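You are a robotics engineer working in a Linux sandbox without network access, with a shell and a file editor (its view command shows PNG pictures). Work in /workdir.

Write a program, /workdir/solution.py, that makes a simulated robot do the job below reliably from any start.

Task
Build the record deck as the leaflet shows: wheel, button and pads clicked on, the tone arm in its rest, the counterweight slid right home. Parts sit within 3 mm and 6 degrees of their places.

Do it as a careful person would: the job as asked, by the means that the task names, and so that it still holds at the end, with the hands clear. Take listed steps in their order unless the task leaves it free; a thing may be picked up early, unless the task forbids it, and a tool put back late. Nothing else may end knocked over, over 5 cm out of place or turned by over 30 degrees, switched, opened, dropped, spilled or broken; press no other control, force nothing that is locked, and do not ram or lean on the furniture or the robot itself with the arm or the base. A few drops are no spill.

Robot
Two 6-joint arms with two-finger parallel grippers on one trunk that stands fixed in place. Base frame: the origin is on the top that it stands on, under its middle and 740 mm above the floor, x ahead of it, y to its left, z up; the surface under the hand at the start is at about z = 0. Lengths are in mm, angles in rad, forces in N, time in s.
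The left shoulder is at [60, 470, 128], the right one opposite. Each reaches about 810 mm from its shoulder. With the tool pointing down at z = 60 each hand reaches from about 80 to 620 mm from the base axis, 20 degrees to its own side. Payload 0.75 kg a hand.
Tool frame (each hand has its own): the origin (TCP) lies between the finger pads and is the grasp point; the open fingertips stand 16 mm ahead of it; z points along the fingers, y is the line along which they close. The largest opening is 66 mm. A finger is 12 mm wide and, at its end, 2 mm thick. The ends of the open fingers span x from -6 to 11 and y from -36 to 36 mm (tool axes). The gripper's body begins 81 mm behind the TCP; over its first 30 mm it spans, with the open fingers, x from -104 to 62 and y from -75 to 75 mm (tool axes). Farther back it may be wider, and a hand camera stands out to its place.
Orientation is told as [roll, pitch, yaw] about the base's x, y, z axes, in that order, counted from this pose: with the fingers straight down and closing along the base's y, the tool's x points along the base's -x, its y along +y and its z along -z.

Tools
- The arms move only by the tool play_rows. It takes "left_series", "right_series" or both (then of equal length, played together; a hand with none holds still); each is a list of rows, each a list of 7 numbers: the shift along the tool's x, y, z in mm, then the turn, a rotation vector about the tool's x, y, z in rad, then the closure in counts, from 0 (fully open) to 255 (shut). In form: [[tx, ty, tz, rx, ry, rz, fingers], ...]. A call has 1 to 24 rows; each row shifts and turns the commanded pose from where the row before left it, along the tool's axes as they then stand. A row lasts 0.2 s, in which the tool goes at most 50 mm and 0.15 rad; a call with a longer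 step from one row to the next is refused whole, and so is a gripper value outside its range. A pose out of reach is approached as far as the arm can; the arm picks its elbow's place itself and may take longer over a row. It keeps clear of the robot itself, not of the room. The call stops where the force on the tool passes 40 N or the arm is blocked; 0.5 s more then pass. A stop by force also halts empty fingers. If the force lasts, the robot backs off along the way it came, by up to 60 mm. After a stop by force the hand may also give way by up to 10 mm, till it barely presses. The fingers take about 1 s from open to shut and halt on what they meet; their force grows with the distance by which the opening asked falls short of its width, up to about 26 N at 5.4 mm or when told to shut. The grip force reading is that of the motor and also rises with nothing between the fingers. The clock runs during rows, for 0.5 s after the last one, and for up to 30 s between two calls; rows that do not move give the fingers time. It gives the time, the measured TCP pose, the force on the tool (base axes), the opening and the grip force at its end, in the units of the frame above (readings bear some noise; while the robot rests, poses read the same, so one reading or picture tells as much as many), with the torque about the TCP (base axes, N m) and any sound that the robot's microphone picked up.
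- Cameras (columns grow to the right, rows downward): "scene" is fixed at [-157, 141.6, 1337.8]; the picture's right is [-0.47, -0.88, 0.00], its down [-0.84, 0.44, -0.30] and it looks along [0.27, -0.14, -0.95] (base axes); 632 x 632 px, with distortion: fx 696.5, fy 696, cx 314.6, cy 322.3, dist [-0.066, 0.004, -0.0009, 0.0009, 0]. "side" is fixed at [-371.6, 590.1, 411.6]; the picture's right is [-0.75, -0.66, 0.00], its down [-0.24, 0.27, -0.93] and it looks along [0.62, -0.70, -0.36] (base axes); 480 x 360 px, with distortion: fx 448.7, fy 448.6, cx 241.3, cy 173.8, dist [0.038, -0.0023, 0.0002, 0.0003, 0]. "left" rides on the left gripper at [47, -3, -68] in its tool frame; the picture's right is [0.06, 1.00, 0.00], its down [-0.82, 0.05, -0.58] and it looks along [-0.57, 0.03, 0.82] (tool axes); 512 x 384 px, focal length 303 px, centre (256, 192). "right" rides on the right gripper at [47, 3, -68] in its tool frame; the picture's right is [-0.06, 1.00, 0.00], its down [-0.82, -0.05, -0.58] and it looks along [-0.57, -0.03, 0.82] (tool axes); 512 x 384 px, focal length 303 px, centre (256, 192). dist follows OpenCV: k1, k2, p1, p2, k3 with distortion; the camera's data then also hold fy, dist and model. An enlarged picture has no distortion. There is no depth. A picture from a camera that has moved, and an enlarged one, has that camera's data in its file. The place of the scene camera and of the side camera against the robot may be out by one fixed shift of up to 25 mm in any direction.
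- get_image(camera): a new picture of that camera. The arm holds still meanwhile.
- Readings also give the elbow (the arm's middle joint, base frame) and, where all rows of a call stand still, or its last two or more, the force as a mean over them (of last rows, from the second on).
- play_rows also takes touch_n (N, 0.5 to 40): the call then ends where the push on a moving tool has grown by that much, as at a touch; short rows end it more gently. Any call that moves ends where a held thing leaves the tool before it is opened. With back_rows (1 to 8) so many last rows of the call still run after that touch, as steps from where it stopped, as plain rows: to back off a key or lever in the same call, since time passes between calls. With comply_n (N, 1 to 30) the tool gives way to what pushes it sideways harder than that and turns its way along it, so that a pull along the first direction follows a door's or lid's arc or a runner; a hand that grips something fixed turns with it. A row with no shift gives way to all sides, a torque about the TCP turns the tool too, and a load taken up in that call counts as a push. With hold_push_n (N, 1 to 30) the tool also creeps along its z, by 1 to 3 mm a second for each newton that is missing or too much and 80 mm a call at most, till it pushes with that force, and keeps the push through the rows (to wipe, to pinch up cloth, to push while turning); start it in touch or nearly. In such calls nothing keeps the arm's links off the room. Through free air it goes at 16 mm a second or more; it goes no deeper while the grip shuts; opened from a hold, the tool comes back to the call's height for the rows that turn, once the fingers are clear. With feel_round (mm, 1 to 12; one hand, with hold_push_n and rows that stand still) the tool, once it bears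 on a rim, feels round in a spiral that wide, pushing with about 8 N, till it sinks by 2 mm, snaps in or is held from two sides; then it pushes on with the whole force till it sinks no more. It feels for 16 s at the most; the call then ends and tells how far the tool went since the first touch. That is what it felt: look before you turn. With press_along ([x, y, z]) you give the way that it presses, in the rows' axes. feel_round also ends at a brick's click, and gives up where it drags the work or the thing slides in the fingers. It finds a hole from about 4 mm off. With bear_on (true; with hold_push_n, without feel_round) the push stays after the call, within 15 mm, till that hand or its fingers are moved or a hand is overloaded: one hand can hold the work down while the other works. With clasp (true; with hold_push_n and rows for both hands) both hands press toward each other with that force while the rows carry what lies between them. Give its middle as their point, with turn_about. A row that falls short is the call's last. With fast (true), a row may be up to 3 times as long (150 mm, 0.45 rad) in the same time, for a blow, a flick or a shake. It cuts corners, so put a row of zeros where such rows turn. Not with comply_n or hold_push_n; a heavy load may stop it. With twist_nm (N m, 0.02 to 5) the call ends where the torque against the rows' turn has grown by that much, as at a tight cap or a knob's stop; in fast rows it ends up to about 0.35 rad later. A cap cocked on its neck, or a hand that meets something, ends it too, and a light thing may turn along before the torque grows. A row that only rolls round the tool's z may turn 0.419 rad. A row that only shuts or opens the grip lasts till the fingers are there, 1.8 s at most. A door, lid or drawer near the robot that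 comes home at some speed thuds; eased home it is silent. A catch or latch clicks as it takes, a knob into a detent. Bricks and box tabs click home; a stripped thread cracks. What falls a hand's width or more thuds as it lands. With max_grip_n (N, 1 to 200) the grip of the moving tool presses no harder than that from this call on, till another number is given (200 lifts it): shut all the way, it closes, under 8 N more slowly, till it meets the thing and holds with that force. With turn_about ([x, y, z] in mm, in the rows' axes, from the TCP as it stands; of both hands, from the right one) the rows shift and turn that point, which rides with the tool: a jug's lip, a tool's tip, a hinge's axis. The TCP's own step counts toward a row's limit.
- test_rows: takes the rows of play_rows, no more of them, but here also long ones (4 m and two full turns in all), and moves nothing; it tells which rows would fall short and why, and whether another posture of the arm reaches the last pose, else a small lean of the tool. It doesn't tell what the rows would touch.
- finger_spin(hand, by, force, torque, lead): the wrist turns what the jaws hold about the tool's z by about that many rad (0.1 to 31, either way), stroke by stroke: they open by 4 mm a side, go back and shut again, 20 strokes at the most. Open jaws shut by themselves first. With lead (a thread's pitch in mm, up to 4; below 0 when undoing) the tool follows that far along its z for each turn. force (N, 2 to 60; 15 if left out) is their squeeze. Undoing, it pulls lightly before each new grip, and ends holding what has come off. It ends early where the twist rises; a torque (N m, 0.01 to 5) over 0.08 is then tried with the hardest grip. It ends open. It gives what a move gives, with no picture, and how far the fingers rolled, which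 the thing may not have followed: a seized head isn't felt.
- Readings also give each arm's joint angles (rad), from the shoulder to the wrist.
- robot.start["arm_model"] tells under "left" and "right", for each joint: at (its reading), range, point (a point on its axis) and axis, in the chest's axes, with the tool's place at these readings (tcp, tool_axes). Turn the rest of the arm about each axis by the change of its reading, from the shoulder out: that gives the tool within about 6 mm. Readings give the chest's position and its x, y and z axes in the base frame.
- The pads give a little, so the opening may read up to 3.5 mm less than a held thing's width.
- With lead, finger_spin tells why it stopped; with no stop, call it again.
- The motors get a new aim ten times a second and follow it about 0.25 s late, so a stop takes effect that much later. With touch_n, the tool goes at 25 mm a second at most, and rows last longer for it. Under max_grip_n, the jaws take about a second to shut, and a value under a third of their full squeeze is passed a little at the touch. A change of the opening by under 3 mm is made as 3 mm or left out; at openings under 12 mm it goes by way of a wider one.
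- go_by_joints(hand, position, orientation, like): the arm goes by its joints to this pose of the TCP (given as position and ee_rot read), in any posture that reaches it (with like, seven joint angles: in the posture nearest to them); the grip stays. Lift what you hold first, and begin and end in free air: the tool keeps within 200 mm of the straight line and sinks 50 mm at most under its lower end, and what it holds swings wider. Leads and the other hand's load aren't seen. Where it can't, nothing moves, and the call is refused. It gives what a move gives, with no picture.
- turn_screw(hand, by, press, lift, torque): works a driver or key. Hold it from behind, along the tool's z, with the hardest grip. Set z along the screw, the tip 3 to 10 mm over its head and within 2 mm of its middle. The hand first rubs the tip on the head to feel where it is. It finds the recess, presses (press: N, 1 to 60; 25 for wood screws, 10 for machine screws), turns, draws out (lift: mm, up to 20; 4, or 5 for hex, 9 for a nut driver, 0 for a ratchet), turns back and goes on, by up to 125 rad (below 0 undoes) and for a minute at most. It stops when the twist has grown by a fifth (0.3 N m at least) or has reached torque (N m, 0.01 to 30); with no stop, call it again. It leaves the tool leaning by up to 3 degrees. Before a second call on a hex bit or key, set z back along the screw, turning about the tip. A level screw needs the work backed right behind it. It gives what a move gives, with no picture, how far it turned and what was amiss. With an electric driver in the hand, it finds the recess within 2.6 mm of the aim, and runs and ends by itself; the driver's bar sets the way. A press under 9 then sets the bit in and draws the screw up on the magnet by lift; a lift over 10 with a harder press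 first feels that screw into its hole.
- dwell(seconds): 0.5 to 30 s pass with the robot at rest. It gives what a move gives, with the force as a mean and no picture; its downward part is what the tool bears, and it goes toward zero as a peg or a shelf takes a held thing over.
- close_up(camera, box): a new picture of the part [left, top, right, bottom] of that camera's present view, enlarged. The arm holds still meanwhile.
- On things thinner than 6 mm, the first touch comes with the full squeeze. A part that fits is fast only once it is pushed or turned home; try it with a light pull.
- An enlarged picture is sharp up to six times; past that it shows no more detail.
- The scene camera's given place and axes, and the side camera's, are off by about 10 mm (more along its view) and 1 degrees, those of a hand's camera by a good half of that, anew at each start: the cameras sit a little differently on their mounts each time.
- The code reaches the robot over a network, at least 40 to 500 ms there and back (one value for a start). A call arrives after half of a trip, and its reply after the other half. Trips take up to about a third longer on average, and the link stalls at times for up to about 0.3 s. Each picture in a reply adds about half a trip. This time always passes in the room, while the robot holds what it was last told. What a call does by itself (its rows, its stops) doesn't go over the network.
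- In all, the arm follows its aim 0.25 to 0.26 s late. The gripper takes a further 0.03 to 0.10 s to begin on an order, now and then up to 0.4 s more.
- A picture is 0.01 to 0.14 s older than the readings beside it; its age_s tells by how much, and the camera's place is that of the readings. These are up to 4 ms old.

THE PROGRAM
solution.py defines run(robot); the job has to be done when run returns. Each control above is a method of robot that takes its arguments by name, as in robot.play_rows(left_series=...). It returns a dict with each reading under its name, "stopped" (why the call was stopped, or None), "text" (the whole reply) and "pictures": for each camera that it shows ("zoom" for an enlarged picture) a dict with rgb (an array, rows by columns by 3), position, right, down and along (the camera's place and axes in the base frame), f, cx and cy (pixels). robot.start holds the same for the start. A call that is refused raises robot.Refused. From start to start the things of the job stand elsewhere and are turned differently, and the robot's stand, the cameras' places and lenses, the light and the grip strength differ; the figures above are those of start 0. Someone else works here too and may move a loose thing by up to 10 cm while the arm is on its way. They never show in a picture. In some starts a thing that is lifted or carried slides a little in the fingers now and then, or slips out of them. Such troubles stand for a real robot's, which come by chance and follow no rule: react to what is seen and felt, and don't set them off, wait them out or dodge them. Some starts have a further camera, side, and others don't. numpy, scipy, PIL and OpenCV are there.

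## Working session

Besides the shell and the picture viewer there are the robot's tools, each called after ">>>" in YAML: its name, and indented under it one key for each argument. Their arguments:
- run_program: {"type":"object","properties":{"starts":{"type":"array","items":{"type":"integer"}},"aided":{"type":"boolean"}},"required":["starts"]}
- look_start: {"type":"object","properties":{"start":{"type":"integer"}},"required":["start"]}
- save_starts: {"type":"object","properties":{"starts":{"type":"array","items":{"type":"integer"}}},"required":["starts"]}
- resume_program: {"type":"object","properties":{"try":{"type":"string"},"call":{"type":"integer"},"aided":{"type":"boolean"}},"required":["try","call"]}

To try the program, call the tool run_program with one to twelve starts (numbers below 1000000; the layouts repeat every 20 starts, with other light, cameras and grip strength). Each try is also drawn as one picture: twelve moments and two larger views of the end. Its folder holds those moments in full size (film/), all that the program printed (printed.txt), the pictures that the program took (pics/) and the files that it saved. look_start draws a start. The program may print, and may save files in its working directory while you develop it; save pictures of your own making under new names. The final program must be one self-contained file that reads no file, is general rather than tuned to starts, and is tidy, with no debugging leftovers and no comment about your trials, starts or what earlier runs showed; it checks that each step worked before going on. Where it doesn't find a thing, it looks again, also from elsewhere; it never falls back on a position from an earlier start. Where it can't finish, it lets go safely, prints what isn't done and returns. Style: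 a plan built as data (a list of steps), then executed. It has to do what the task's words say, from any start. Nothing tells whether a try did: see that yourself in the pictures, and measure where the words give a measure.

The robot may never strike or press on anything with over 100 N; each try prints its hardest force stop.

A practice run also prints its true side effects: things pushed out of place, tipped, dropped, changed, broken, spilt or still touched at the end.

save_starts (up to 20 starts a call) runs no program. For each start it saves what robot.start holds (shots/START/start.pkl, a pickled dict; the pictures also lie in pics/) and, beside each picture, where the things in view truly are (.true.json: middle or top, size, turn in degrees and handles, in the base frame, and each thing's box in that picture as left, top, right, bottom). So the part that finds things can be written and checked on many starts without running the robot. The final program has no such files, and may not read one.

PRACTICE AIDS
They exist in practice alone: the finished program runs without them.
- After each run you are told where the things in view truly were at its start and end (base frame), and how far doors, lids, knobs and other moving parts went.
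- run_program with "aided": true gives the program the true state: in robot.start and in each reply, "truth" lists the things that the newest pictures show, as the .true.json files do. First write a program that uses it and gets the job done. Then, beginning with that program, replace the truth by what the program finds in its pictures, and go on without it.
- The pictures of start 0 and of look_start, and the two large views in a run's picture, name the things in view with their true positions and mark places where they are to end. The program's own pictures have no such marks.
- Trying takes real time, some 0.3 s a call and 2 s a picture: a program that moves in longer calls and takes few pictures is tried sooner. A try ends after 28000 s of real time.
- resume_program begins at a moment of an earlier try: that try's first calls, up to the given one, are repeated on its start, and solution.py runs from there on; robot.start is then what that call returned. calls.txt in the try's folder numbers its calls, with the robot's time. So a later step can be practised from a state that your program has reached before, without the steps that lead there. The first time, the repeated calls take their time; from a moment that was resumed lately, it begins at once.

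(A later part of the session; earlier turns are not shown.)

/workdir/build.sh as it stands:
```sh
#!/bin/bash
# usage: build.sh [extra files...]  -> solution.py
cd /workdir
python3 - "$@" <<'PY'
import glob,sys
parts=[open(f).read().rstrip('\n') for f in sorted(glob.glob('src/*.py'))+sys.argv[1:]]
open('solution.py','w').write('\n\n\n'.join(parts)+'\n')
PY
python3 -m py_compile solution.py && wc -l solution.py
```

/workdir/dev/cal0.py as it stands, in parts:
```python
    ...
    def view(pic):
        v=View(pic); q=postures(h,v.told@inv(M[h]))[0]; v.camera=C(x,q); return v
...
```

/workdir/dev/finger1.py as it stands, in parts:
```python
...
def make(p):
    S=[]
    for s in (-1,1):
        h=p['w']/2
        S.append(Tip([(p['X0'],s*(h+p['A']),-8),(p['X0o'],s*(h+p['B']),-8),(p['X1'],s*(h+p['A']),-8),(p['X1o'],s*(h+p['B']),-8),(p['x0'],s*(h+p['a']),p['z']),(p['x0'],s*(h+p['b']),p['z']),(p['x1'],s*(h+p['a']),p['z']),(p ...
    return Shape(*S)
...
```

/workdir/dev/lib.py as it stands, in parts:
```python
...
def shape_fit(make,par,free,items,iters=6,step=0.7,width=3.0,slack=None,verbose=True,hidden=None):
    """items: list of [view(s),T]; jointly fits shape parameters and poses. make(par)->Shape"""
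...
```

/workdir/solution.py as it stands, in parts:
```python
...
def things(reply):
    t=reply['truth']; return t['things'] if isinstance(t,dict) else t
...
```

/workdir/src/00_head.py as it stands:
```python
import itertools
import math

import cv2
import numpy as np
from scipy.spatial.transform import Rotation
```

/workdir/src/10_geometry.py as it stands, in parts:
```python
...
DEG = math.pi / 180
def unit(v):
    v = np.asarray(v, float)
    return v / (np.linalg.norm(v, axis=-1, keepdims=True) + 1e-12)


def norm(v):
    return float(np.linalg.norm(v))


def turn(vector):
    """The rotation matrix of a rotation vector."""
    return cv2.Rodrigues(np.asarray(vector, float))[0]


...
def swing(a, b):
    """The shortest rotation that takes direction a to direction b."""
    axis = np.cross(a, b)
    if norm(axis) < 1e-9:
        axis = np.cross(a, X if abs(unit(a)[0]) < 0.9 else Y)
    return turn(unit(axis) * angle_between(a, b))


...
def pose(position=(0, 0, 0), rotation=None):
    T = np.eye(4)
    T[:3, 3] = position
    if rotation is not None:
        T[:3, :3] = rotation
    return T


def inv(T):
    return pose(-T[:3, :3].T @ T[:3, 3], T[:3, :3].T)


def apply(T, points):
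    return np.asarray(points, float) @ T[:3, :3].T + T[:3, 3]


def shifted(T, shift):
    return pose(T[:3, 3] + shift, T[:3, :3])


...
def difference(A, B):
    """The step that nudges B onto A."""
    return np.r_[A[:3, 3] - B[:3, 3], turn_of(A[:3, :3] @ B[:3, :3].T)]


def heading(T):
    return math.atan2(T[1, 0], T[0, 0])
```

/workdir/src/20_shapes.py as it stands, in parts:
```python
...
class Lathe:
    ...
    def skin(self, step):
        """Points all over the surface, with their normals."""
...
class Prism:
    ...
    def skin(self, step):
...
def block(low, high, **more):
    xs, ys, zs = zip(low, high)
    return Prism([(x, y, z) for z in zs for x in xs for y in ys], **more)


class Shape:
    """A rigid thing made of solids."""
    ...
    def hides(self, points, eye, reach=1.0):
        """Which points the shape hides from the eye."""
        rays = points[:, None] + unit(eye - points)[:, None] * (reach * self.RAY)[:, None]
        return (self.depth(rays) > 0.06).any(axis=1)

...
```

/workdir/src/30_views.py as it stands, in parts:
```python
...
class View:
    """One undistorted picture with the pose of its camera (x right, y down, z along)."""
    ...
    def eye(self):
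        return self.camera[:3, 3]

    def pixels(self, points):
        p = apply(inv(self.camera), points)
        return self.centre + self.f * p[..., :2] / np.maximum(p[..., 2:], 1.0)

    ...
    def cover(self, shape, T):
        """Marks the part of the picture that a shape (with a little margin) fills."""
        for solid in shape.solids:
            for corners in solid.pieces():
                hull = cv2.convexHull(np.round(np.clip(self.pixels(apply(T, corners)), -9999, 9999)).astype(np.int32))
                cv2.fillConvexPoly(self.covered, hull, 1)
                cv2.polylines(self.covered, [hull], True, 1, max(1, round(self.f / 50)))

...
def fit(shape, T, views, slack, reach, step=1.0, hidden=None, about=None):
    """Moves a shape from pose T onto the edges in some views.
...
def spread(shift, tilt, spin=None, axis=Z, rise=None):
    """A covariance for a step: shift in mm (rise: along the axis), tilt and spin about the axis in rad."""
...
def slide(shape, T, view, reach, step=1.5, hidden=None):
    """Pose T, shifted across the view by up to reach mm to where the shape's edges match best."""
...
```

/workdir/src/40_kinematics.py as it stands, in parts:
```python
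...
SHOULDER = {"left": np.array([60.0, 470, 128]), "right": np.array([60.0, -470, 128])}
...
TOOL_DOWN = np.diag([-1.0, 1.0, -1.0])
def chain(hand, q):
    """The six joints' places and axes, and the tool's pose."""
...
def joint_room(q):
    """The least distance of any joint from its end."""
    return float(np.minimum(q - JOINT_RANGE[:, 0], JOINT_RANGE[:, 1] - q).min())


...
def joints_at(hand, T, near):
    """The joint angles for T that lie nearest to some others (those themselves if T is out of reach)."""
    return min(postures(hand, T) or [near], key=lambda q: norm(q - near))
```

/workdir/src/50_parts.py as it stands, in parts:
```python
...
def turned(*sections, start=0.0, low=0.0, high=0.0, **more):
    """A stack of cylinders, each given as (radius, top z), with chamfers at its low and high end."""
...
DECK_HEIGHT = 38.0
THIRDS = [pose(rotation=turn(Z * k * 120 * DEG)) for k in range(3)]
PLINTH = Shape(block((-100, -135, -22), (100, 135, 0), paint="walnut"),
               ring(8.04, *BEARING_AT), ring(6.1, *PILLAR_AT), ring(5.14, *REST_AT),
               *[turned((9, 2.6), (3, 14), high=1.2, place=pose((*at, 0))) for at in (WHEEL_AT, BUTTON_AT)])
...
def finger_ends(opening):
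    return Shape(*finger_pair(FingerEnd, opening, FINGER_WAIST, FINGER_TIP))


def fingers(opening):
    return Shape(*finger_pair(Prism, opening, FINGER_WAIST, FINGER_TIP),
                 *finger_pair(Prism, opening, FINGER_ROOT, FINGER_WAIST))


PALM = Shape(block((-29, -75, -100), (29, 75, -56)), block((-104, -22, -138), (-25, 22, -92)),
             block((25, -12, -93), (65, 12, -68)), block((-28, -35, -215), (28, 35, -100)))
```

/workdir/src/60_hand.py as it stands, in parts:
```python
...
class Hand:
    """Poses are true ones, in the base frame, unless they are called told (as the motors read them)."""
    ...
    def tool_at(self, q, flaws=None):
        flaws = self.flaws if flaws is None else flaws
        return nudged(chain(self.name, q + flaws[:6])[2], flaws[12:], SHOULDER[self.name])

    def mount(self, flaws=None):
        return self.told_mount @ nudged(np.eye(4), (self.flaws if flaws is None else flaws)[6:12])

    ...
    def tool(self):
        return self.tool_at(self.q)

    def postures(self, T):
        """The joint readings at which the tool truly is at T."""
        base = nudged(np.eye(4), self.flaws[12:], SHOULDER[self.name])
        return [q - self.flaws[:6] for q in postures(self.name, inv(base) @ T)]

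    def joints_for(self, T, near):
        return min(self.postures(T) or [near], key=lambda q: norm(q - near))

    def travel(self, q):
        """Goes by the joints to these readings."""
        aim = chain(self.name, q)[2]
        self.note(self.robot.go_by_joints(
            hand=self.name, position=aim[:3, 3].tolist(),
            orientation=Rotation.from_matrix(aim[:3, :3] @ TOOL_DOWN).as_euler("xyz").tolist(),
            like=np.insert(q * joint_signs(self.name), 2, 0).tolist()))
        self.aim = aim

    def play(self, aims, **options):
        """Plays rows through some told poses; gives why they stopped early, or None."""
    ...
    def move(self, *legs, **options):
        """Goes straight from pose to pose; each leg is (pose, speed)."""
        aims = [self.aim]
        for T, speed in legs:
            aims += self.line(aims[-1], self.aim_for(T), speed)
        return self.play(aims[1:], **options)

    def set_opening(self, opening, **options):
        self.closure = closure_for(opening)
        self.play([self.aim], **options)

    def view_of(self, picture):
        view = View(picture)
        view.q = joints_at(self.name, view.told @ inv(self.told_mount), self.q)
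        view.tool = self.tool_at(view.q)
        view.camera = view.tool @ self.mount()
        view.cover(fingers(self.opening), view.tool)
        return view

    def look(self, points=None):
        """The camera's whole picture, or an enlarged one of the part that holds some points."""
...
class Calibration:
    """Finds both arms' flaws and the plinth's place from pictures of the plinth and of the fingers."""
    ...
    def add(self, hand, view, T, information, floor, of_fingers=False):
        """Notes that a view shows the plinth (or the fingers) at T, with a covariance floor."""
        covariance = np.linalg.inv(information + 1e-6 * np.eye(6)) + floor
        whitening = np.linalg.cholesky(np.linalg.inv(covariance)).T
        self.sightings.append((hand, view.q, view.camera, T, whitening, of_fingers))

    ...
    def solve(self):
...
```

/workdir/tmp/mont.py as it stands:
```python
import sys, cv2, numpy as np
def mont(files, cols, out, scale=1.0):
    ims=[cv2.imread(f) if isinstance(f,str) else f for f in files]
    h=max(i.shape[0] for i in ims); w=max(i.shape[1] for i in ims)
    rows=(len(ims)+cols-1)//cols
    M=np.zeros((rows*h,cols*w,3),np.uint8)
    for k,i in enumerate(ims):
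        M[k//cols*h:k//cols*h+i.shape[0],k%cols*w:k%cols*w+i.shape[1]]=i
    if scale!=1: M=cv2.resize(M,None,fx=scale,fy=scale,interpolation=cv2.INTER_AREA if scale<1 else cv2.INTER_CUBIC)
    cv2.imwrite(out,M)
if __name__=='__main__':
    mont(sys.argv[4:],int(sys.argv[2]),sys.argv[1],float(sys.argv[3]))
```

```bash
cd /workdir && cat > src/55_bench.py <<'EOF'
# ---------------------------------------------------------------- what stands on the bench

class Thing:
    def __init__(self, name, shape, T):
        self.name, self.shape, self.T = name, shape, T

    @property
    def corners(self):
        return apply(self.T, self.shape.corners)


def hidden_by(things):
    """A test of which points these things hide from an eye."""
    def hidden(points, eye):
        found = np.zeros(len(points), bool)
        rays = unit(eye - points)
        for thing in things:
            corners = thing.corners
            middle, radius = corners.mean(axis=0), norm(np.ptp(corners, axis=0)) / 2
            ahead = ((middle - points) * rays).sum(axis=1)
            near = (np.linalg.norm(np.cross(middle - points, rays), axis=1) < radius) & (ahead > -radius) & ~found
            if near.any():
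                starts = points + rays * np.maximum(ahead - radius, 0)[:, None]
                found[near] = thing.shape.hides(apply(inv(thing.T), starts[near]), apply(inv(thing.T), eye))
        return found
    return hidden


class Relief:
    """How high things stand over each square millimetre of the table, widened by some margins."""

    CORNER, SIZE = np.array([-150, -750]), np.array([950, 1500])
    MARGINS = (2, 4, 7, 11, 18)

    def __init__(self, things):
        pieces = [apply(t.T, corners) for t in things for solid in t.shape.solids for corners in solid.pieces()]
        height = np.zeros(self.SIZE[::-1], np.uint8)
        for corners in sorted(pieces, key=lambda c: c[:, 2].max()):
            hull = cv2.convexHull(np.round(corners[:, :2] - self.CORNER).astype(np.int32))
            cv2.fillConvexPoly(height, hull, int(np.clip(round(corners[:, 2].max()), 0, 255)))
        self.maps = {m: cv2.dilate(height, cv2.getStructuringElement(cv2.MORPH_ELLIPSE, (2 * m + 1, 2 * m + 1)))
                     for m in self.MARGINS}

    def under(self, points, margin):
        x, y = np.clip(np.round(points[:, :2] - self.CORNER).astype(int), 0, self.SIZE - 1).T
        height = self.maps[margin][y, x]
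        return np.where(height == 255, 700.0, height)

    def gap(self, points, margin):
        """The least height of some points over what lies within a margin of them."""
        return float((points[:, 2] - self.under(points, margin)).min())

    def room(self, points, gap=1.0):
        """The widest margin that the points keep."""
        kept = 0
        for margin in self.MARGINS:
            if self.gap(points, margin) < gap:
                break
            kept = margin
        return kept


@functools.lru_cache(None)
def gripper_points(opening):
    ends, roots = fingers(opening).solids[:2], fingers(opening).solids[2:]
    palm = [points + 3 * normals for points, normals in (solid.skin(12) for solid in PALM.solids)]
    return np.vstack([s.skin(3.5)[0] for s in ends] + [s.skin(9)[0] for s in roots] + palm)


def link_points(hand, q):
    """Points round the forearm and the wrist."""
    places = chain(hand, q)[0]
    line = np.vstack([np.linspace(places[2], places[4], 12), np.linspace(places[4], places[5], 5)[:2]])
    return (line[:, None] + 36 * np.array([X, -X, Y, -Y, -Z])).reshape(-1, 3)
EOF
sed -i 's/^import itertools/import functools\nimport itertools/' src/00_head.py
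python3 - <<'EOF'
s=open('/workdir/src/60_hand.py').read()
s=s.replace('''    def travel(self, q):
        """Goes by the joints to these readings."""
''','''    def posture(self, T, near=None):
        """A sound posture for T (if given, close to another), or None."""
        sound = [q for q in self.postures(T) if joint_room(q) > 4 * DEG and abs(q[4]) > 10 * DEG and q[2] > 24 * DEG
                 and (near is None or (abs(q - near).max() < 50 * DEG and q[4] * near[4] > 0))]
        return min(sound, key=lambda q: abs(q[3]) + 0.4 * abs(q[5]), default=None)

    def body(self, opening=None):
        """Points on the gripper and on what it holds, in the tool's frame."""
        points = gripper_points(round(self.opening if opening is None else opening))
        return points if self.load is None else np.vstack([points, apply(self.load_pose, self.load.shape.corners)])

    def raised(self, q, level):
        """A posture like q in which the hand is above a level, drawn in if the arm would be too short."""
        T = self.tool_at(q)
        rise = level - apply(T, self.body())[:, 2].min()
        inward = unit((SHOULDER[self.name] - chain(self.name, q)[0][4]) * (1, 1, 0))
        for draw in (0, 0.2, -0.2, 0.4, 0.7, -0.5, 1.0):
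            higher = q if rise < 1 else self.posture(shifted(T, rise * (Z + draw * inward)), q)
            if higher is not None:
                return higher
        return None

    def is_clear(self, start, end, relief, margin, gap):
        """Whether the joints' straight way between two postures keeps clear of things."""
        body = self.body()
        return all(relief.gap(np.vstack([apply(self.tool_at(q), body), link_points(self.name, q)]), margin) > gap
                   for q in np.linspace(start, end, 2 + int(abs(end - start).max() / (2 * DEG))))

    def transit(self, goal, relief):
        """Goes to a posture: straight up, over everything by the joints, and straight down."""
        for level in (0, 70, 100, 130, 170, 220, 290):
            up, over = self.raised(self.q, level), self.raised(goal, level)
            if (up is not None and over is not None and self.is_clear(up, over, relief, 18, 22)
                    and self.is_clear(self.q, up, relief, 2, -4) and self.is_clear(over, goal, relief, 2, 0)):
                if up is not self.q:
                    self.move((self.tool_at(up), 120))
                self.travel(over)
                if over is not goal:
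                    self.move((self.tool_at(goal), 100))
                return True
        return False

    def travel(self, q):
        """Goes by the joints to these readings."""
''')
s=s.replace('''        view.cover(fingers(self.opening), view.tool)
''','''        view.cover(fingers(self.opening), view.tool)
''')
s=s.replace('''    def set_opening(self''','''    def advance(self, T, speed, **options):
        """Goes on to T, keeping the lead that the aim has over the soft joints."""
        lead = joints_at(self.name, self.aim, self.q) - self.q
        return self.play(self.line(self.aim, chain(self.name, self.joints_for(T, self.q) + lead)[2], speed), **options)

    def set_opening(self''')
open('/workdir/src/60_hand.py','w').write(s)
EOF
cat > dev/exp_common.py <<'EOF'
import pickle, time, os, sys, traceback
np.set_printoptions(precision=2,suppress=True,linewidth=200)
U6=np.array([1,1,1,DEG,DEG,DEG])
_LOG=open('log.txt','w',buffering=1)
def say(*a): print(*a,file=_LOG)
class Spy:
    def __init__(s,robot): s.r=robot; s.start=robot.start; s.Refused=robot.Refused; s.n=0; s.log=[]; s.loud=False
    def __getattr__(s,name):
        f=getattr(s.r,name)
        def call(**kw):
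            s.n+=1; r=f(**kw)
            s.log.append((name,kw,{k:v for k,v in r.items() if k not in('pictures',)}))
            if s.loud and name not in('get_image','close_up'): say('   #',s.n,name,{k:v for k,v in kw.items() if 'series' not in k and k not in('like','position','orientation')},'|',' '.join(l for l in r['text'].split('\n') if not l.startswith(('left_','right_','chest','clock')))[:500])
            return r
        return call
def view_pose(hand,target,yaw,lean,dist):
    R=turn(Z*yaw)@turn(-Y*lean)@TOOL_DOWN; C=R@hand.told_mount[:3,:4]
    return pose(np.array(target)-C[:,2]*dist-C[:,3],R)
def azimuth(hand,p): d=np.array(p)-SHOULDER[hand.name]; return math.atan2(d[1],d[0])
PARK={'left':pose((330,560,260),TOOL_DOWN),'right':pose((330,-560,260),TOOL_DOWN)}
def fixtures(P):
    return [Thing('post',Shape(turned((32,600))),pose()),Thing('leaflet',Shape(*[block((194+16*k,-270,0),(386,270,44*(k+1))) for k in range(6)]),shifted(P,-Z*38))]+[Thing('base',Shape(turned((105,25),(70,90))),pose(SHOULDER[n]*(1,1,0))) for n in SHOULDER]
def go(hand,T,relief):
    q=hand.posture(T)
    ok=q is not None and hand.transit(q,relief)
    if not ok: say('cannot go',hand.name,T[:3,3],q)
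    return ok
def fit_fingers(hand,v):
    keep=v.covered; v.covered=0*keep; sh=finger_ends(hand.opening); best=[]
    for d in(-6,0,6):
        F=slide(sh,shifted(v.tool,v.camera[:3,2]*d),v,10,0.7); best.append(fit(sh,F,[v],spread(4,.015),2.5,0.5))
    v.covered=keep
    return max(best,key=lambda b:b[1])
def calibrate(hands,plinth):
    cal=Calibration(hands,plinth); relief=Relief(fixtures(plinth)+[Thing('all',Shape(block((-200,-480,0),(290,480,85))),shifted(plinth,-Z*38))])
    for h in hands: go(h,PARK[h.name],relief)
    for h in hands:
        side=1 if h.name=='left' else -1
        for k,(off,yaw,lean,dist) in enumerate((((0,30),0,0,280),((-10,60),50,-5,250),((0,30),-50,0,260),((10,-30),0,25,300),((0,90),20,-15,260),((0,-40),-10,5,250))):
            tgt=apply(plinth,(off[0],off[1]*side,0)); T=view_pose(h,tgt,azimuth(h,tgt)+yaw*DEG,lean*DEG,dist)
            if not go(h,T,relief): continue
            v=h.look()
            if k in(0,4):
                F,s,inf=fit_fingers(h,v)
                cal.add(h,v,F,inf,spread(.2,1.5*DEG),True); say('fingers',round(s,2),difference(F,v.tool)/U6)
                if k==0: cal.solve(); v.tool=h.tool_at(v.q); v.camera=v.tool@h.mount(); v.covered*=0; v.cover(fingers(h.opening),v.tool)
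            P=slide(PLINTH,cal.plinth,v,45,3); P,s,inf=fit(PLINTH,P,[v],spread(15,.06),10,2); P,s,inf=fit(PLINTH,P,[v],spread(15,.06),1.5,1)
            say(h.name,k,round(s,2),difference(P,cal.plinth)/U6)
            if s>.25: cal.add(h,v,P,inf,spread(.15,.04*DEG)); m=cal.solve()
        say(m,'\n',h.flaws/np.r_[[DEG]*6,U6,U6],cal.plinth[:3,3],heading(cal.plinth)/DEG)
        go(h,PARK[h.name],relief)
    return cal,relief
def run(robot):
    robot=Spy(robot); t0=time.time()
    try: experiment(robot)
    except Exception: say(traceback.format_exc()); print('FAILED',traceback.format_exc()[-300:])
    pickle.dump(robot.log,open('calls.pkl','wb')); say('calls',robot.n,'real',time.time()-t0)
EOF
cat > dev/exp1.py <<'EOF'
def experiment(robot):
    tr={t['name']:t for t in robot.start['truth']}; hands=[Hand(robot,n) for n in('left','right')]
    cal,relief=calibrate(hands,pose([*tr['record deck plinth']['centre'][:2],DECK_HEIGHT]))
    say('CALIBRATED at call',robot.n)
    views=[]
    state=dict(views=views,flaws=[h.flaws for h in hands],mounts=[h.told_mount for h in hands],plinth=cal.plinth,truth=robot.start['truth'],aims=[h.aim for h in hands],call=robot.n)
    for h,sg in zip(hands,(1,-1)):
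        c=cal.plinth[:3,3]+[30,280*sg,-30]
        for off,yaw,lean in(((0,0),0,-25),((40,0),0,5),((-40,0),-40*sg,-10),((0,0),60*-sg,0)):
            if not go(h,view_pose(h,c+[*off,0],yaw*DEG,lean*DEG,290),relief): continue
            v=h.look(); views.append((h.name,v.rgb.astype(np.uint8),v.f,v.centre,v.camera,v.covered))
            for dx in(-70,70):
                v=h.look(c+[dx,0,0]+np.array([[-70,-100,0],[70,100,0],[-70,100,0],[70,-100,0]])*.8); views.append((h.name,v.rgb.astype(np.uint8),v.f,v.centre,v.camera,v.covered))
        go(h,PARK[h.name],relief)
    pickle.dump(state,open('state.pkl','wb'))
EOF
./build.sh dev/exp_common.py dev/exp1.py
```

```text
919 solution.py
```

>>> run_program:
  starts: [0,7]
  aided: true

```text
start 0: the program ran to its end; ended at 59 s after 64 calls; force stops 0; side effects: none; picture: runs/011_start0/film.png
truly, at the start (base frame, mm): brass bearing middle [186.0, -220.0, 24.0], turned -107.0 degrees; platter spindle middle [419.0, -274.0, 45.0], turned -104.0 degrees; spoked platter middle [340.0, 250.0, 31.0], turned -90.0 degrees; arm pillar middle [434.0, -340.0, 44.0], turned 39.0 degrees; arm rest middle [395.0, -235.0, 44.0], turned -90.0 degrees; silver tone arm middle [306.0, -375.0, 30.0], turned -90.0 degrees; counterweight middle [357.0, -269.0, 19.0], turned 109.0 degrees; drive wheel middle [131.0, -294.0, 12.0], turned 165.0 degrees; cream start button middle [322.0, -310.0, 17.0], turned -84.0 degrees; red record pad middle [151.0, 316.0, 10.0], turned 73.0 degrees; red record pad middle [42.0, 289.0, 6.0], turned -117.0 degrees; red record pad middle [204.0, 147.0, 14.0], turned -2.0 degrees; record deck plinth middle [270.0, -30.0, 26.0], turned -90.0 degrees; leaflet middle [562.0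, 11.0, 133.0], turned -90.0 degrees; parts board middle [300.0, -310.0, 17.0], turned -90.0 degrees; parts board middle [300.0, 250.0, 14.0], turned -90.0 degrees
truly, at the end (base frame, mm): brass bearing middle [186.0, -220.0, 24.0], turned -107.0 degrees; platter spindle middle [419.0, -274.0, 45.0], turned -104.0 degrees; spoked platter middle [340.0, 250.0, 31.0], turned -90.0 degrees; arm pillar middle [434.0, -340.0, 44.0], turned 39.0 degrees; arm rest middle [395.0, -235.0, 44.0], turned -90.0 degrees; silver tone arm middle [306.0, -375.0, 30.0], turned -90.0 degrees; counterweight middle [357.0, -269.0, 19.0], turned 109.0 degrees; drive wheel middle [131.0, -294.0, 12.0], turned 165.0 degrees; cream start button middle [322.0, -310.0, 17.0], turned -84.0 degrees; red record pad middle [151.0, 316.0, 10.0], turned 73.0 degrees; red record pad middle [42.0, 289.0, 6.0], turned -117.0 degrees; red record pad middle [204.0, 147.0, 14.0], turned -2.0 degrees; parts board middle [300.0, -310.0, 17.0], turned -90.0 degrees; parts board middle [300.0, 250.0, 14.0], turned -90.0 degrees

start 7: the program ran to its end; ended at 63 s after 62 calls; force stops 0; side effects: none; picture: runs/011_start7/film.png
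truly, at the start (base frame, mm): brass bearing middle [210.0, -190.0, 24.0], turned 162.0 degrees; platter spindle middle [350.0, -172.0, 45.0], turned -159.0 degrees; spoked platter middle [389.0, 292.0, 31.0], turned -90.0 degrees; arm pillar middle [367.0, -237.0, 44.0], turned -165.0 degrees; arm rest middle [437.0, -193.0, 44.0], turned -89.0 degrees; silver tone arm middle [350.0, -334.0, 30.0], turned -89.0 degrees; counterweight middle [460.0, -285.0, 19.0], turned -172.0 degrees; drive wheel middle [187.0, -232.0, 12.0], turned 76.0 degrees; cream start button middle [331.0, -292.0, 17.0], turned 70.0 degrees; red record pad middle [233.0, 376.0, 14.0], turned -148.0 degrees; red record pad middle [90.0, 287.0, 6.0], turned -62.0 degrees; red record pad middle [212.0, 233.0, 14.0], turned -114.0 degrees; record deck plinth middle [320.0, 20.0, 26.0], turned -90.0 degrees; parts board middle [349.0, 292.0, 14.0], turned -90.0 degrees; leaflet middle [610.0, 32.0, 133.0], turned -90.0 degrees; parts board middle [343.0, -269.0, 17.0], turned -89.0 degrees
truly, at the end (base frame, mm): brass bearing middle [210.0, -190.0, 24.0], turned 162.0 degrees; platter spindle middle [350.0, -172.0, 45.0], turned -159.0 degrees; spoked platter middle [389.0, 292.0, 31.0], turned -90.0 degrees; arm pillar middle [367.0, -237.0, 44.0], turned -165.0 degrees; arm rest middle [437.0, -193.0, 44.0], turned -89.0 degrees; silver tone arm middle [350.0, -334.0, 30.0], turned -89.0 degrees; counterweight middle [460.0, -285.0, 19.0], turned -172.0 degrees; drive wheel middle [187.0, -232.0, 12.0], turned 76.0 degrees; cream start button middle [331.0, -292.0, 17.0], turned 70.0 degrees; red record pad middle [233.0, 376.0, 14.0], turned -148.0 degrees; red record pad middle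 [90.0, 287.0, 6.0], turned -62.0 degrees; red record pad middle [212.0, 233.0, 14.0], turned -114.0 degrees; parts board middle [349.0, 292.0, 14.0], turned -90.0 degrees; parts board middle [343.0, -269.0, 17.0], turned -89.0 degrees
```

```bash
cd /workdir && cat runs/011_*/log.txt
```

```text
fingers 0.79 [-0.28 -2.96  3.31 -0.4  -0.36 -0.06]
left 0 0.71 [ 0.35 11.65 -5.52  2.37  0.45 -0.82]
left 1 0.74 [-1.61 -0.11 -1.49  0.1   0.55  0.23]
left 2 0.67 [-0.26 -0.16  0.7  -0.09  0.08 -0.06]
left 3 0.72 [-0.14  0.77 -0.27  0.02 -0.05 -0.06]
fingers 0.81 [-0.03 -0.1  -0.1  -0.75 -0.46  0.11]
left 4 0.69 [ 0.12 -0.7  -0.54  0.03 -0.22 -0.04]
left 5 0.72 [ 0.48 -0.64 -0.41 -0.07 -0.06 -0.13]
[0.83 1.66 2.87 0.99 1.08 0.71 2.   3.86] 
 [-0.02  0.11 -0.66  0.22 -1.19 -0.77  2.12 -4.47  1.5  -0.36 -0.41 -0.4  -0.18  0.   -1.51 -0.03  0.24 -0.  ] [276.49 -30.15  38.  ] 0.006943111736359992
fingers 0.66 [-3.79 -4.15 -5.57 -1.28  1.04  0.24]
right 0 0.73 [-9.27  7.85  2.65  1.   -0.3   0.54]
right 1 0.73 [ 0.76 -1.99 -1.83 -0.42 -0.13  0.01]
right 2 0.75 [ 0.05 -1.07 -0.19 -0.28 -0.22 -0.07]
right 3 0.67 [ 0.5  -0.44 -0.31  0.09 -0.14 -0.09]
fingers 0.66 [ 0.03  0.05 -0.18 -1.14  0.25  0.24]
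right 4 0.71 [ 0.4   0.09  0.21 -0.11 -0.03  0.01]
right 5 0.76 [-0.37  0.57  0.43  0.21  0.07 -0.04]
[0.83 1.66 2.86 1.   1.08 0.72 2.01 3.86 0.82 2.05 2.36 1.72 2.16 0.96 1.1  4.06] 
 [-0.23 -0.04 -0.   -0.04  1.34  0.47 -0.48  6.99 -1.61 -0.46 -0.47 -0.23  3.19  0.13 -0.19  0.24  0.34 -0.01] [271.11 -31.26  38.  ] -0.2595094365042838
CALIBRATED at call 30
calls 64 real 63.88588094711304
fingers 0.66 [ 3.09 -2.75  1.66 -0.98 -0.64 -0.23]
left 0 0.66 [ 16.6  -10.49   8.05  -1.35  -4.56   1.87]
left 1 0.72 [-1.31 -0.42  0.45  0.23 -0.29  0.05]
left 2 0.66 [-0.47 -0.51 -0.01 -0.04  0.03  0.13]
left 3 0.73 [ 0.12  1.83 -0.43  0.11  0.17  0.02]
fingers 0.82 [ 0.16 -0.01 -0.09 -0.76 -0.62 -0.5 ]
left 4 0.73 [-0.02  0.09  0.02  0.05 -0.02 -0.18]
left 5 0.7 [-0.79 -0.47  0.05 -0.2   0.1  -0.11]
[1.27 1.82 2.07 2.38 3.86 1.06 1.59 3.62] 
 [ 0.07  0.25 -0.54 -3.05  3.46  2.48 -0.72 -3.51 -0.63  0.54 -0.05  0.14  0.4   0.12 -0.29 -0.06  0.14  0.  ] [305.62  13.03  38.  ] -0.46124662387919935
fingers 0.72 [-4.69 -3.56  0.96 -0.88  0.81 -0.02]
right 0 0.34 [ 20.46 -13.9   -8.17   0.66  -0.73  -2.22]
right 1 0.5 [ 7.97  5.13  2.98 -2.13 -1.31 -0.28]
right 2 0.77 [14.17 -4.7   0.76 -3.91 -2.55  0.59]
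right 3 0.75 [-2.59  0.72 -4.84 -0.65  1.56  0.98]
fingers 0.68 [-0.05  0.08 -0.15 -1.04  0.27  0.09]
right 4 0.76 [ 0.96  0.23 -0.34 -0.34 -0.08 -0.04]
right 5 0.8 [ 0.3  -0.34 -0.3  -0.04 -0.14  0.04]
[ 1.27  1.85  2.12  2.36  3.67  1.05  1.62  3.79  0.83 56.72 27.73  1.25  1.79  0.95  2.02  1.96] 
 [ 0.01 -0.16 -0.56  1.89 -2.67 -2.81 -1.83  4.    3.91 -0.07 -0.03 -0.23 -6.93 -3.72  0.07  0.16  0.68  0.  ] [320.61  21.27  38.  ] 0.623186735074607
CALIBRATED at call 28
calls 62 real 66.58507466316223
```

```bash
cd /workdir && cat >> dev/lib.py <<'EOF'
def mkview(rec):
    name,rgb,f,c,cam,cov=rec[:6]
    v=View(dict(rgb=rgb,f=f,cx=c[0]+.5,cy=c[1]+.5,position=cam[:3,3],right=cam[:3,0],down=cam[:3,1],along=cam[:3,2])); v.covered=cov; v.name=name; return v
def truth_frame(state):
    p=[t for t in state['truth'] if 'plinth' in t['name']][0]['centre']
    return state['plinth']@inv(pose((p[0],p[1],38)))
def ortho(v,T,z,half=(160,130),s=3):
    a,b=np.meshgrid(np.arange(half[0]*s,-half[0]*s,-1)/s,np.arange(half[1]*s,-half[1]*s,-1)/s,indexing='ij')
    P=apply(T,np.stack([a,b,0*a+z],-1)); im=cv2.remap(v.rgb[:,:,::-1].astype(np.uint8),v.pixels(P).astype(np.float32),None,cv2.INTER_CUBIC)
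    for k in range(-200,201,20):
        for j in range(-200,201,20): cv2.circle(im,((half[1]-j)*s,(half[0]-k)*s),2 if k%100 or j%100 else 4,(255,0,0),-1)
    return im
EOF
cat > dev/t2.py <<'EOF'
exec(open('dev/lib.py').read())
st=pickle.load(open('runs/011_start0/state.pkl','rb')); W=truth_frame(st); V=[mkview(r) for r in st['views']]
print([v.name for v in V])
B=W@pose((300,-310,0))
mont([ortho(V[12],B,20,s=3),ortho(V[15],B,20,s=3)],2,'tmp/m1.png')
EOF
python3 dev/t2.py
```

```text
['left', 'left', 'left', 'left', 'left', 'left', 'left', 'left', 'left', 'left', 'left', 'left', 'right', 'right', 'right', 'right', 'right', 'right', 'right', 'right', 'right', 'right', 'right', 'right']
```

View /workdir/tmp/m1.png

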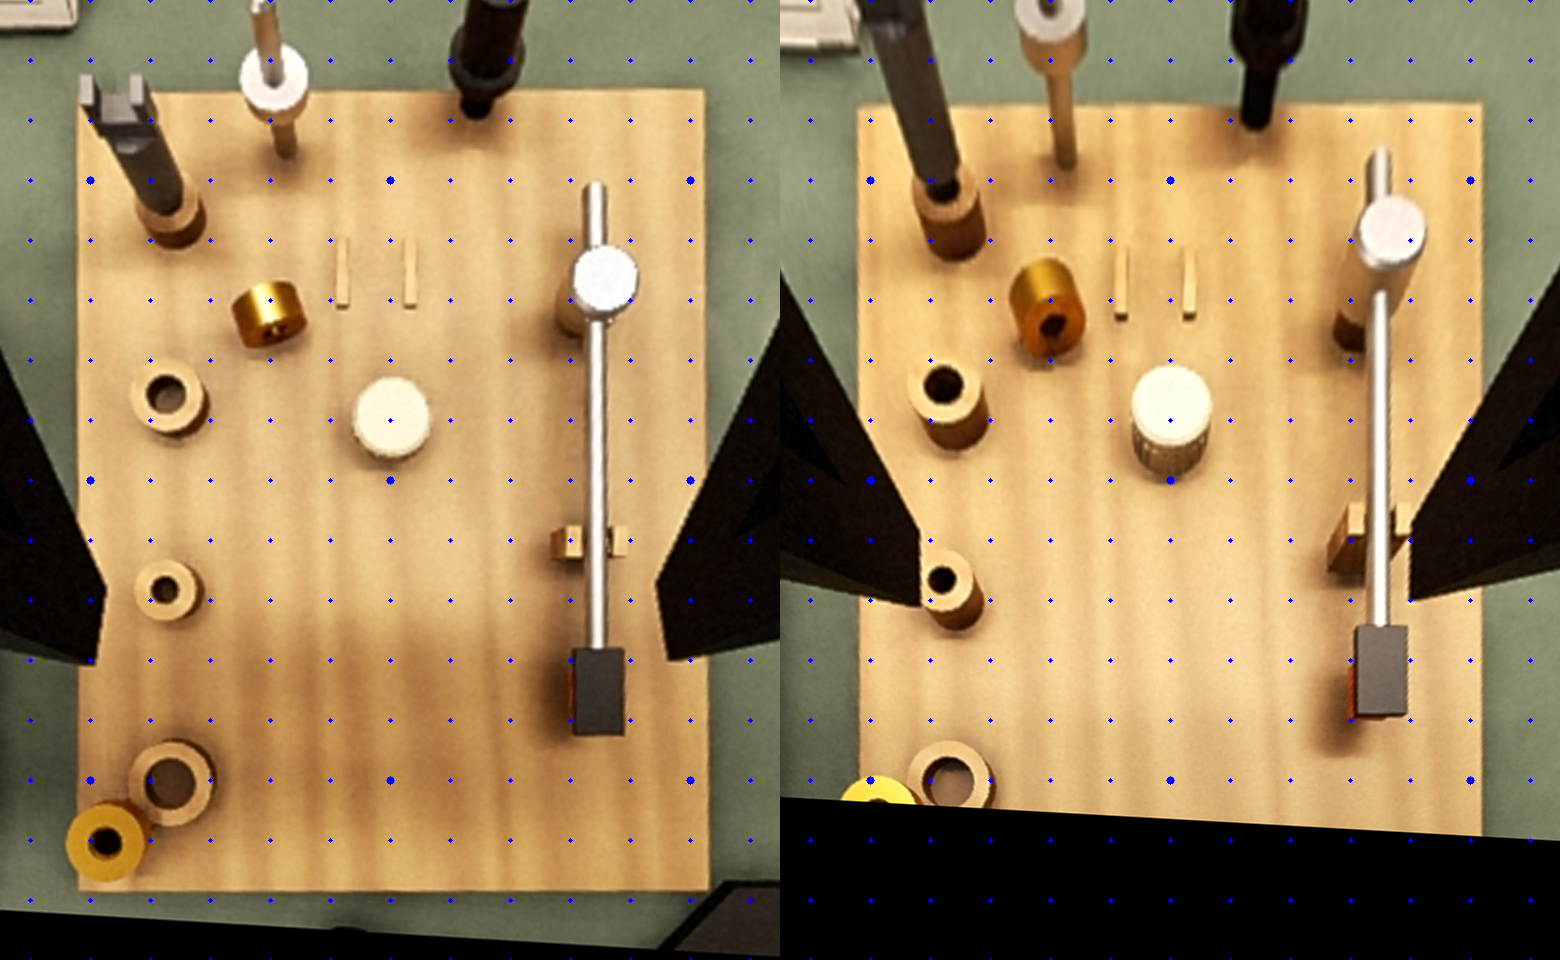

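```bash
cd /workdir && cat > dev/parts3.py <<'EOF'
exec(open('dev/lib.py').read())
ST=[pickle.load(open(f'runs/011_start{s}/state.pkl','rb')) for s in(0,7)]
for st in ST: st['V']=[mkview(r) for r in st['views']]; st['W']=truth_frame(st)
def do(name,make,par,tname,hand,T_of,fixed=(),slack=spread(2,.002,.002,rise=1),width=3,step=.5):
    its=[]
    for st in ST:
        for t in st['truth']:
            if tname not in t['name'] or (t['centre'][1]>0)!=(hand=='left'): continue
            T=T_of(t)
            if T is None: continue
            T=st['W']@T; vs=[v for v in st['V'] if v.name==hand and (v.f>400 or name=='board')]
            T2,s,_=fit(make(par),T,vs,slack,2.5,step); its.append([vs,T2,slack,T,st['W']])
    print(name,end=' '); par=shape_fit(make,par,[k for k in par if k not in fixed],its,iters=9,step=step,width=width)
    print('      ',*[difference(i[1],i[3])/U6 for i in its],'z',[round(i[1][2,3],2) for i in its]); return par,its
def up(h): return lambda t: pose(np.array(t['centre'][:2]+[t['foot_top_z'][0]]),turn(Z*(t['yaw']+90)*DEG)) if t['tilt']==0 else None
def board(p):
    return Shape(block((-140,-110,0),(140,110,8)),*[turned((p[k+'r'],p[k+'h']),start=8,rims=[(p[k+'b'],p[k+'h'])],place=pose((p[k+'x'],p['y'],0))) for k in 'abcd'],
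      turned((p['pr'],20),start=8,place=pose((60,-65,0))),block((p['f0'],-65-p['fw'],8),(p['f1'],-65+p['fw'],25.5)),*[block((p['f0'],-65+a,25.5),(p['f1'],-65+b,p['fh'])) for a,b in((-p['fw'],-p['fi']),(p['fi'],p['fw']))],
      *[block((p['r0'],p[k]-2,8),(p['r1'],p[k]+2,p['rh'])) for k in('ra','rb')])
par,its=do('board',board,dict(y=75,ax=-100,ar=14,ab=8.4,ah=20,bx=-36,br=10,bb=4.5,bh=22,cx=29,cr=12,cb=6.4,ch=22,dx=95,dr=11,db=5.4,dh=22,pr=8,f0=-25,f1=-15,fw=11,fi=5,fh=34,r0=58,r1=82,ra=16,rb=-6,rh=11),'board','right',up(0),slack=spread(2,.002,.02,rise=1),step=1.2,width=4)
ims=[draw(its[0][0][i],[(board(par),its[0][1])],1.5) for i in(4,5)]
do('spindle',lambda p:Shape(turned((p['r0'],p['z0']),(p['r1'],p['z1']),(p['r2'],p['z2']),low=p['c0'],high=p['c1'])),dict(r0=4,z0=31.5,r1=10,z1=39.5,r2=3.5,z2=73,c0=.8,c1=1.5),'spindle','right',up(73),fixed=['z2'])
do('pillar',lambda p:Shape(turned((p['r0'],p['z0']),(p['r1'],p['z1']),(p['r2'],p['z2']),(p['r3'],p['z3']),low=p['c0'],high=p['c1'])),dict(r0=6,z0=22,r1=12,z1=28,r2=9,z2=60,r3=3,z3=72,c0=.8,c1=1.2),'pillar','right',up(72),fixed=['z3'])
do('rest',lambda p:Shape(turned((p['r0'],p['z0']),(p['r1'],p['z1'])),block((-p['a'],-p['b'],p['z1']),(p['a'],p['b'],p['z2'])),block((-p['a'],-p['b'],p['z2']),(p['a'],-p['d'],p['z3'])),block((-p['a'],p['d'],p['z2']),(p['a'],p['b'],p['z3']))),dict(r0=5,z0=20,r1=8,z1=56,a=4,b=8.5,z2=64,d=5,z3=72),'rest','right',up(72),fixed=['z3'],slack=spread(2,.004,.02,rise=1))
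do('bearing',lambda p:Shape(turned((p['r0'],p['z0']),(p['r1'],p['z1']),low=p['c0'],rims=[(p['b1'],p['z1']),(p['b0'],p['z1']-p['b1']+p['b0'])],bore=p['b0']-.1)),dict(r0=7.8,z0=22,r1=11.8,z1=31,b0=4.2,b1=5.4,c0=.8),'bearing','right',up(31))
do('button',lambda p:Shape(turned((p['r0'],p['z0']),high=p['c1'])),dict(r0=13,z0=17,c1=1.5),'button','right',up(17))
do('pad',lambda p:Shape(turned((p['r0'],p['z0']),high=p['c1'])),dict(r0=11,z0=12,c1=1.5),'pad','left',up(12))
do('weight',lambda p:Shape(turned((p['r0'],p['z0']),rims=[(p['b1'],0),(p['b0'],p['b1']-p['b0']),(p['b1'],p['z0']),(p['b0'],p['z0']-p['b1']+p['b0'])],bore=p['b0']-.1)),dict(r0=11,z0=12,b0=4.2,b1=5.4),'weight','right',lambda t:pose(t['centre'],turn(Z*t['yaw']*DEG)@swing(Z,Y))@pose((0,0,-6)),slack=spread(2,.002,.03,rise=1))
def arm(p):
    return Shape(turned((p['hr'],p['hh']),high=p['hc']),turned((p['sr'],p['sl']),start=9,place=pose((0,0,p['sz']),swing(Z,X))),turned((p['tr'],-p['x1']+2),start=9,place=pose((0,0,p['sz']),swing(Z,-X))),
      block((p['x0'],-p['w'],p['z0']),(p['x1'],p['w'],p['z1'])),block((p['cx0'],-p['cw'],p['cz']),(p['cx1'],p['cw'],p['z0'])))
par,its=do('arm',arm,dict(hr=11,hh=22,hc=1.6,sr=3.8,sl=34,sz=9,tr=3.3,x0=-142,x1=-114.5,w=8,z0=9.5,z1=13,cx0=-140,cx1=-122,cw=5,cz=-1),'tone','right',lambda t:up(0)(t)@pose((54,0,1)),slack=spread(2,.002,.02,rise=1),width=2)
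ims+=[draw(its[0][0][i],[(arm(par),its[0][1])],1.5) for i in(3,7)]
def platter(p):
    so=[turned((p['R'],p['h']),rims=[(p['Ri'],0),(p['Ri'],p['h'])],bore=p['Ri']-.05),turned((p['hr'],p['hh']),rims=[(p['b'],p['hh'])],bore=p['b']-.05)]
    for A in THIRDS: so+=[block((p['hr']-3,-p['w'],0),(p['Ri']+.5,p['w'],p['h']),place=A),turned((p['pr'],p['ph']),start=p['h'],high=p['pc'],place=A@pose((p['pd'],0,0)))]
    return Shape(*so)
do('platter',platter,dict(R=88,Ri=76.3,h=13.7,hr=17,hh=14,b=3.6,w=7.5,pr=3,ph=20.7,pc=1,pd=56),'spoked','left',up(0),slack=spread(2,.004,.02,rise=1),step=1,width=2.5)
mont(ims,2,'tmp/m1.png')
EOF
time python3 dev/parts3.py
```

```text
board rms px 0.609 y=75.09(0.02) ax=-100.06(0.04) ar=13.88(0.02) ab=8.71(0.02) ah=18.08(0.08) bx=-35.08(0.04) br=9.89(0.02) bb=4.66(0.03) bh=24.13(0.07) cx=30.05(0.04) cr=11.89(0.01) cb=6.72(0.02) ch=22.13(0.04) dx=95.20(0.05) dr=10.85(0.02) db=5.65(0.06) dh=22.12(0.05) pr=7.86(0.02) f0=-24.68(0.03) f1=-15.35(0.04) fw=9.78(0.02) fi=5.05(0.03) fh=31.66(0.08) r0=63.30(0.05) r1=82.52(0.10) ra=16.79(0.03) rb=-6.76(0.03) rh=10.84(0.06)
       [-0.555 -0.448  0.    -0.074  0.226  0.075] [-0.179 -0.879  0.611  0.032  0.137 -0.291] z [np.float64(0.0), np.float64(0.61)]
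spindle rms px 0.447 r0=3.96(0.02) z0=31.01(0.14) r1=10.04(0.04) z1=39.07(0.14) r2=3.53(0.10) c0=-0.01(0.07) c1=1.50(1.00)
       [-0.451 -0.308  0.586 -0.156 -0.082  0.   ] [ 0.413 -0.028  0.24   0.067 -0.043 -0.   ] z [np.float64(8.59), np.float64(8.24)]
pillar rms px 0.524 r0=5.87(0.02) z0=22.01(0.08) r1=11.96(0.01) z1=27.85(0.07) r2=8.91(0.01) z2=59.98(0.06) r3=2.93(0.02) c0=1.06(0.10) c1=1.53(0.04)
       [-0.356 -0.305  0.324 -0.155  0.105 -0.   ] [-0.642 -0.559  0.95   0.102  0.103  0.   ] z [np.float64(8.32), np.float64(8.95)]
rest rms px 0.697 r0=5.46(0.02) z0=20.86(0.10) r1=7.98(0.02) z1=55.56(0.13) a=3.78(0.09) b=8.63(0.05) z2=63.39(0.21) d=5.00(1.00)
       [-0.303 -0.214  1.087 -0.105 -0.427  1.113] [ 0.538 -0.409  1.625  0.245 -0.53  -0.028] z [np.float64(9.09), np.float64(9.62)]
bearing rms px 0.391 r0=8.02(0.43) z0=21.65(0.61) r1=12.45(0.41) z1=30.66(0.59) b0=4.20(1.00) b1=5.40(1.00) c0=2.15(0.68)
       [-0.685  0.21   0.177  0.014  0.055  0.   ] [0. 0. 0. 0. 0. 0.] z [np.float64(8.18), np.float64(8.0)]
button rms px 0.619 r0=13.04(0.01) z0=16.91(0.06) c1=1.39(0.01)
       [-0.346 -0.404  0.209 -0.161  0.043 -0.   ] [-0.984 -0.073  1.283 -0.002  0.01  -0.   ] z [np.float64(8.21), np.float64(9.28)]
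pad rms px 0.542 r0=10.69(0.02) z0=10.33(0.11) c1=-0.08(0.02)
       [0. 0. 0. 0. 0. 0.] [ 0.646 -0.859  0.785 -0.16   0.034 -0.   ] [ 1.17   0.045  0.562  0.191 -0.014 -0.   ] [0. 0. 0. 0. 0. 0.] [0. 0. 0. 0. 0. 0.] z [np.float64(0.0), np.float64(8.78), np.float64(8.56), np.float64(0.0), np.float64(8.0)]
weight rms px 0.458 r0=11.42(0.01) z0=12.05(0.02) b0=4.20(1.00) b1=5.17(0.04)
       [-0.531 -0.351  0.263 -0.071  0.208  0.146] [-1.083 -0.563  0.983  0.146  0.022  0.015] z [np.float64(19.26), np.float64(19.98)]
arm rms px 0.426 hr=11.00(0.01) hh=20.04(0.06) hc=1.45(0.02) sr=3.98(0.02) sl=33.55(0.07) sz=7.84(0.07) tr=3.60(0.01) x0=-141.95(0.03) x1=-114.23(0.04) w=7.77(0.01) z0=7.78(0.12) z1=11.95(0.10) cx0=-140.87(0.08) cx1=-122.45(0.16) cw=6.62(0.09) cz=3.94(0.30)
       [-0.283 -0.415  2.25  -0.275 -0.044  0.057] [-0.535 -1.252  3.028 -0.13   0.075 -0.362] z [np.float64(22.25), np.float64(23.03)]
platter rms px 0.665 R=88.10(0.01) Ri=76.81(0.01) h=13.76(0.02) hr=17.12(0.01) hh=14.00(0.03) b=3.58(0.03) w=7.50(0.01) pr=2.91(0.01) ph=20.85(0.04) pc=0.90(0.02) pd=56.04(0.02)
       [ 0.355 -0.031  1.39  -0.063 -0.122 -0.135] [ 1.502  0.027  1.388  0.235 -0.12  -0.36 ] z [np.float64(21.39), np.float64(21.39)]
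real	1m29.968s
user	1m26.284s
sys	0m2.613s
```

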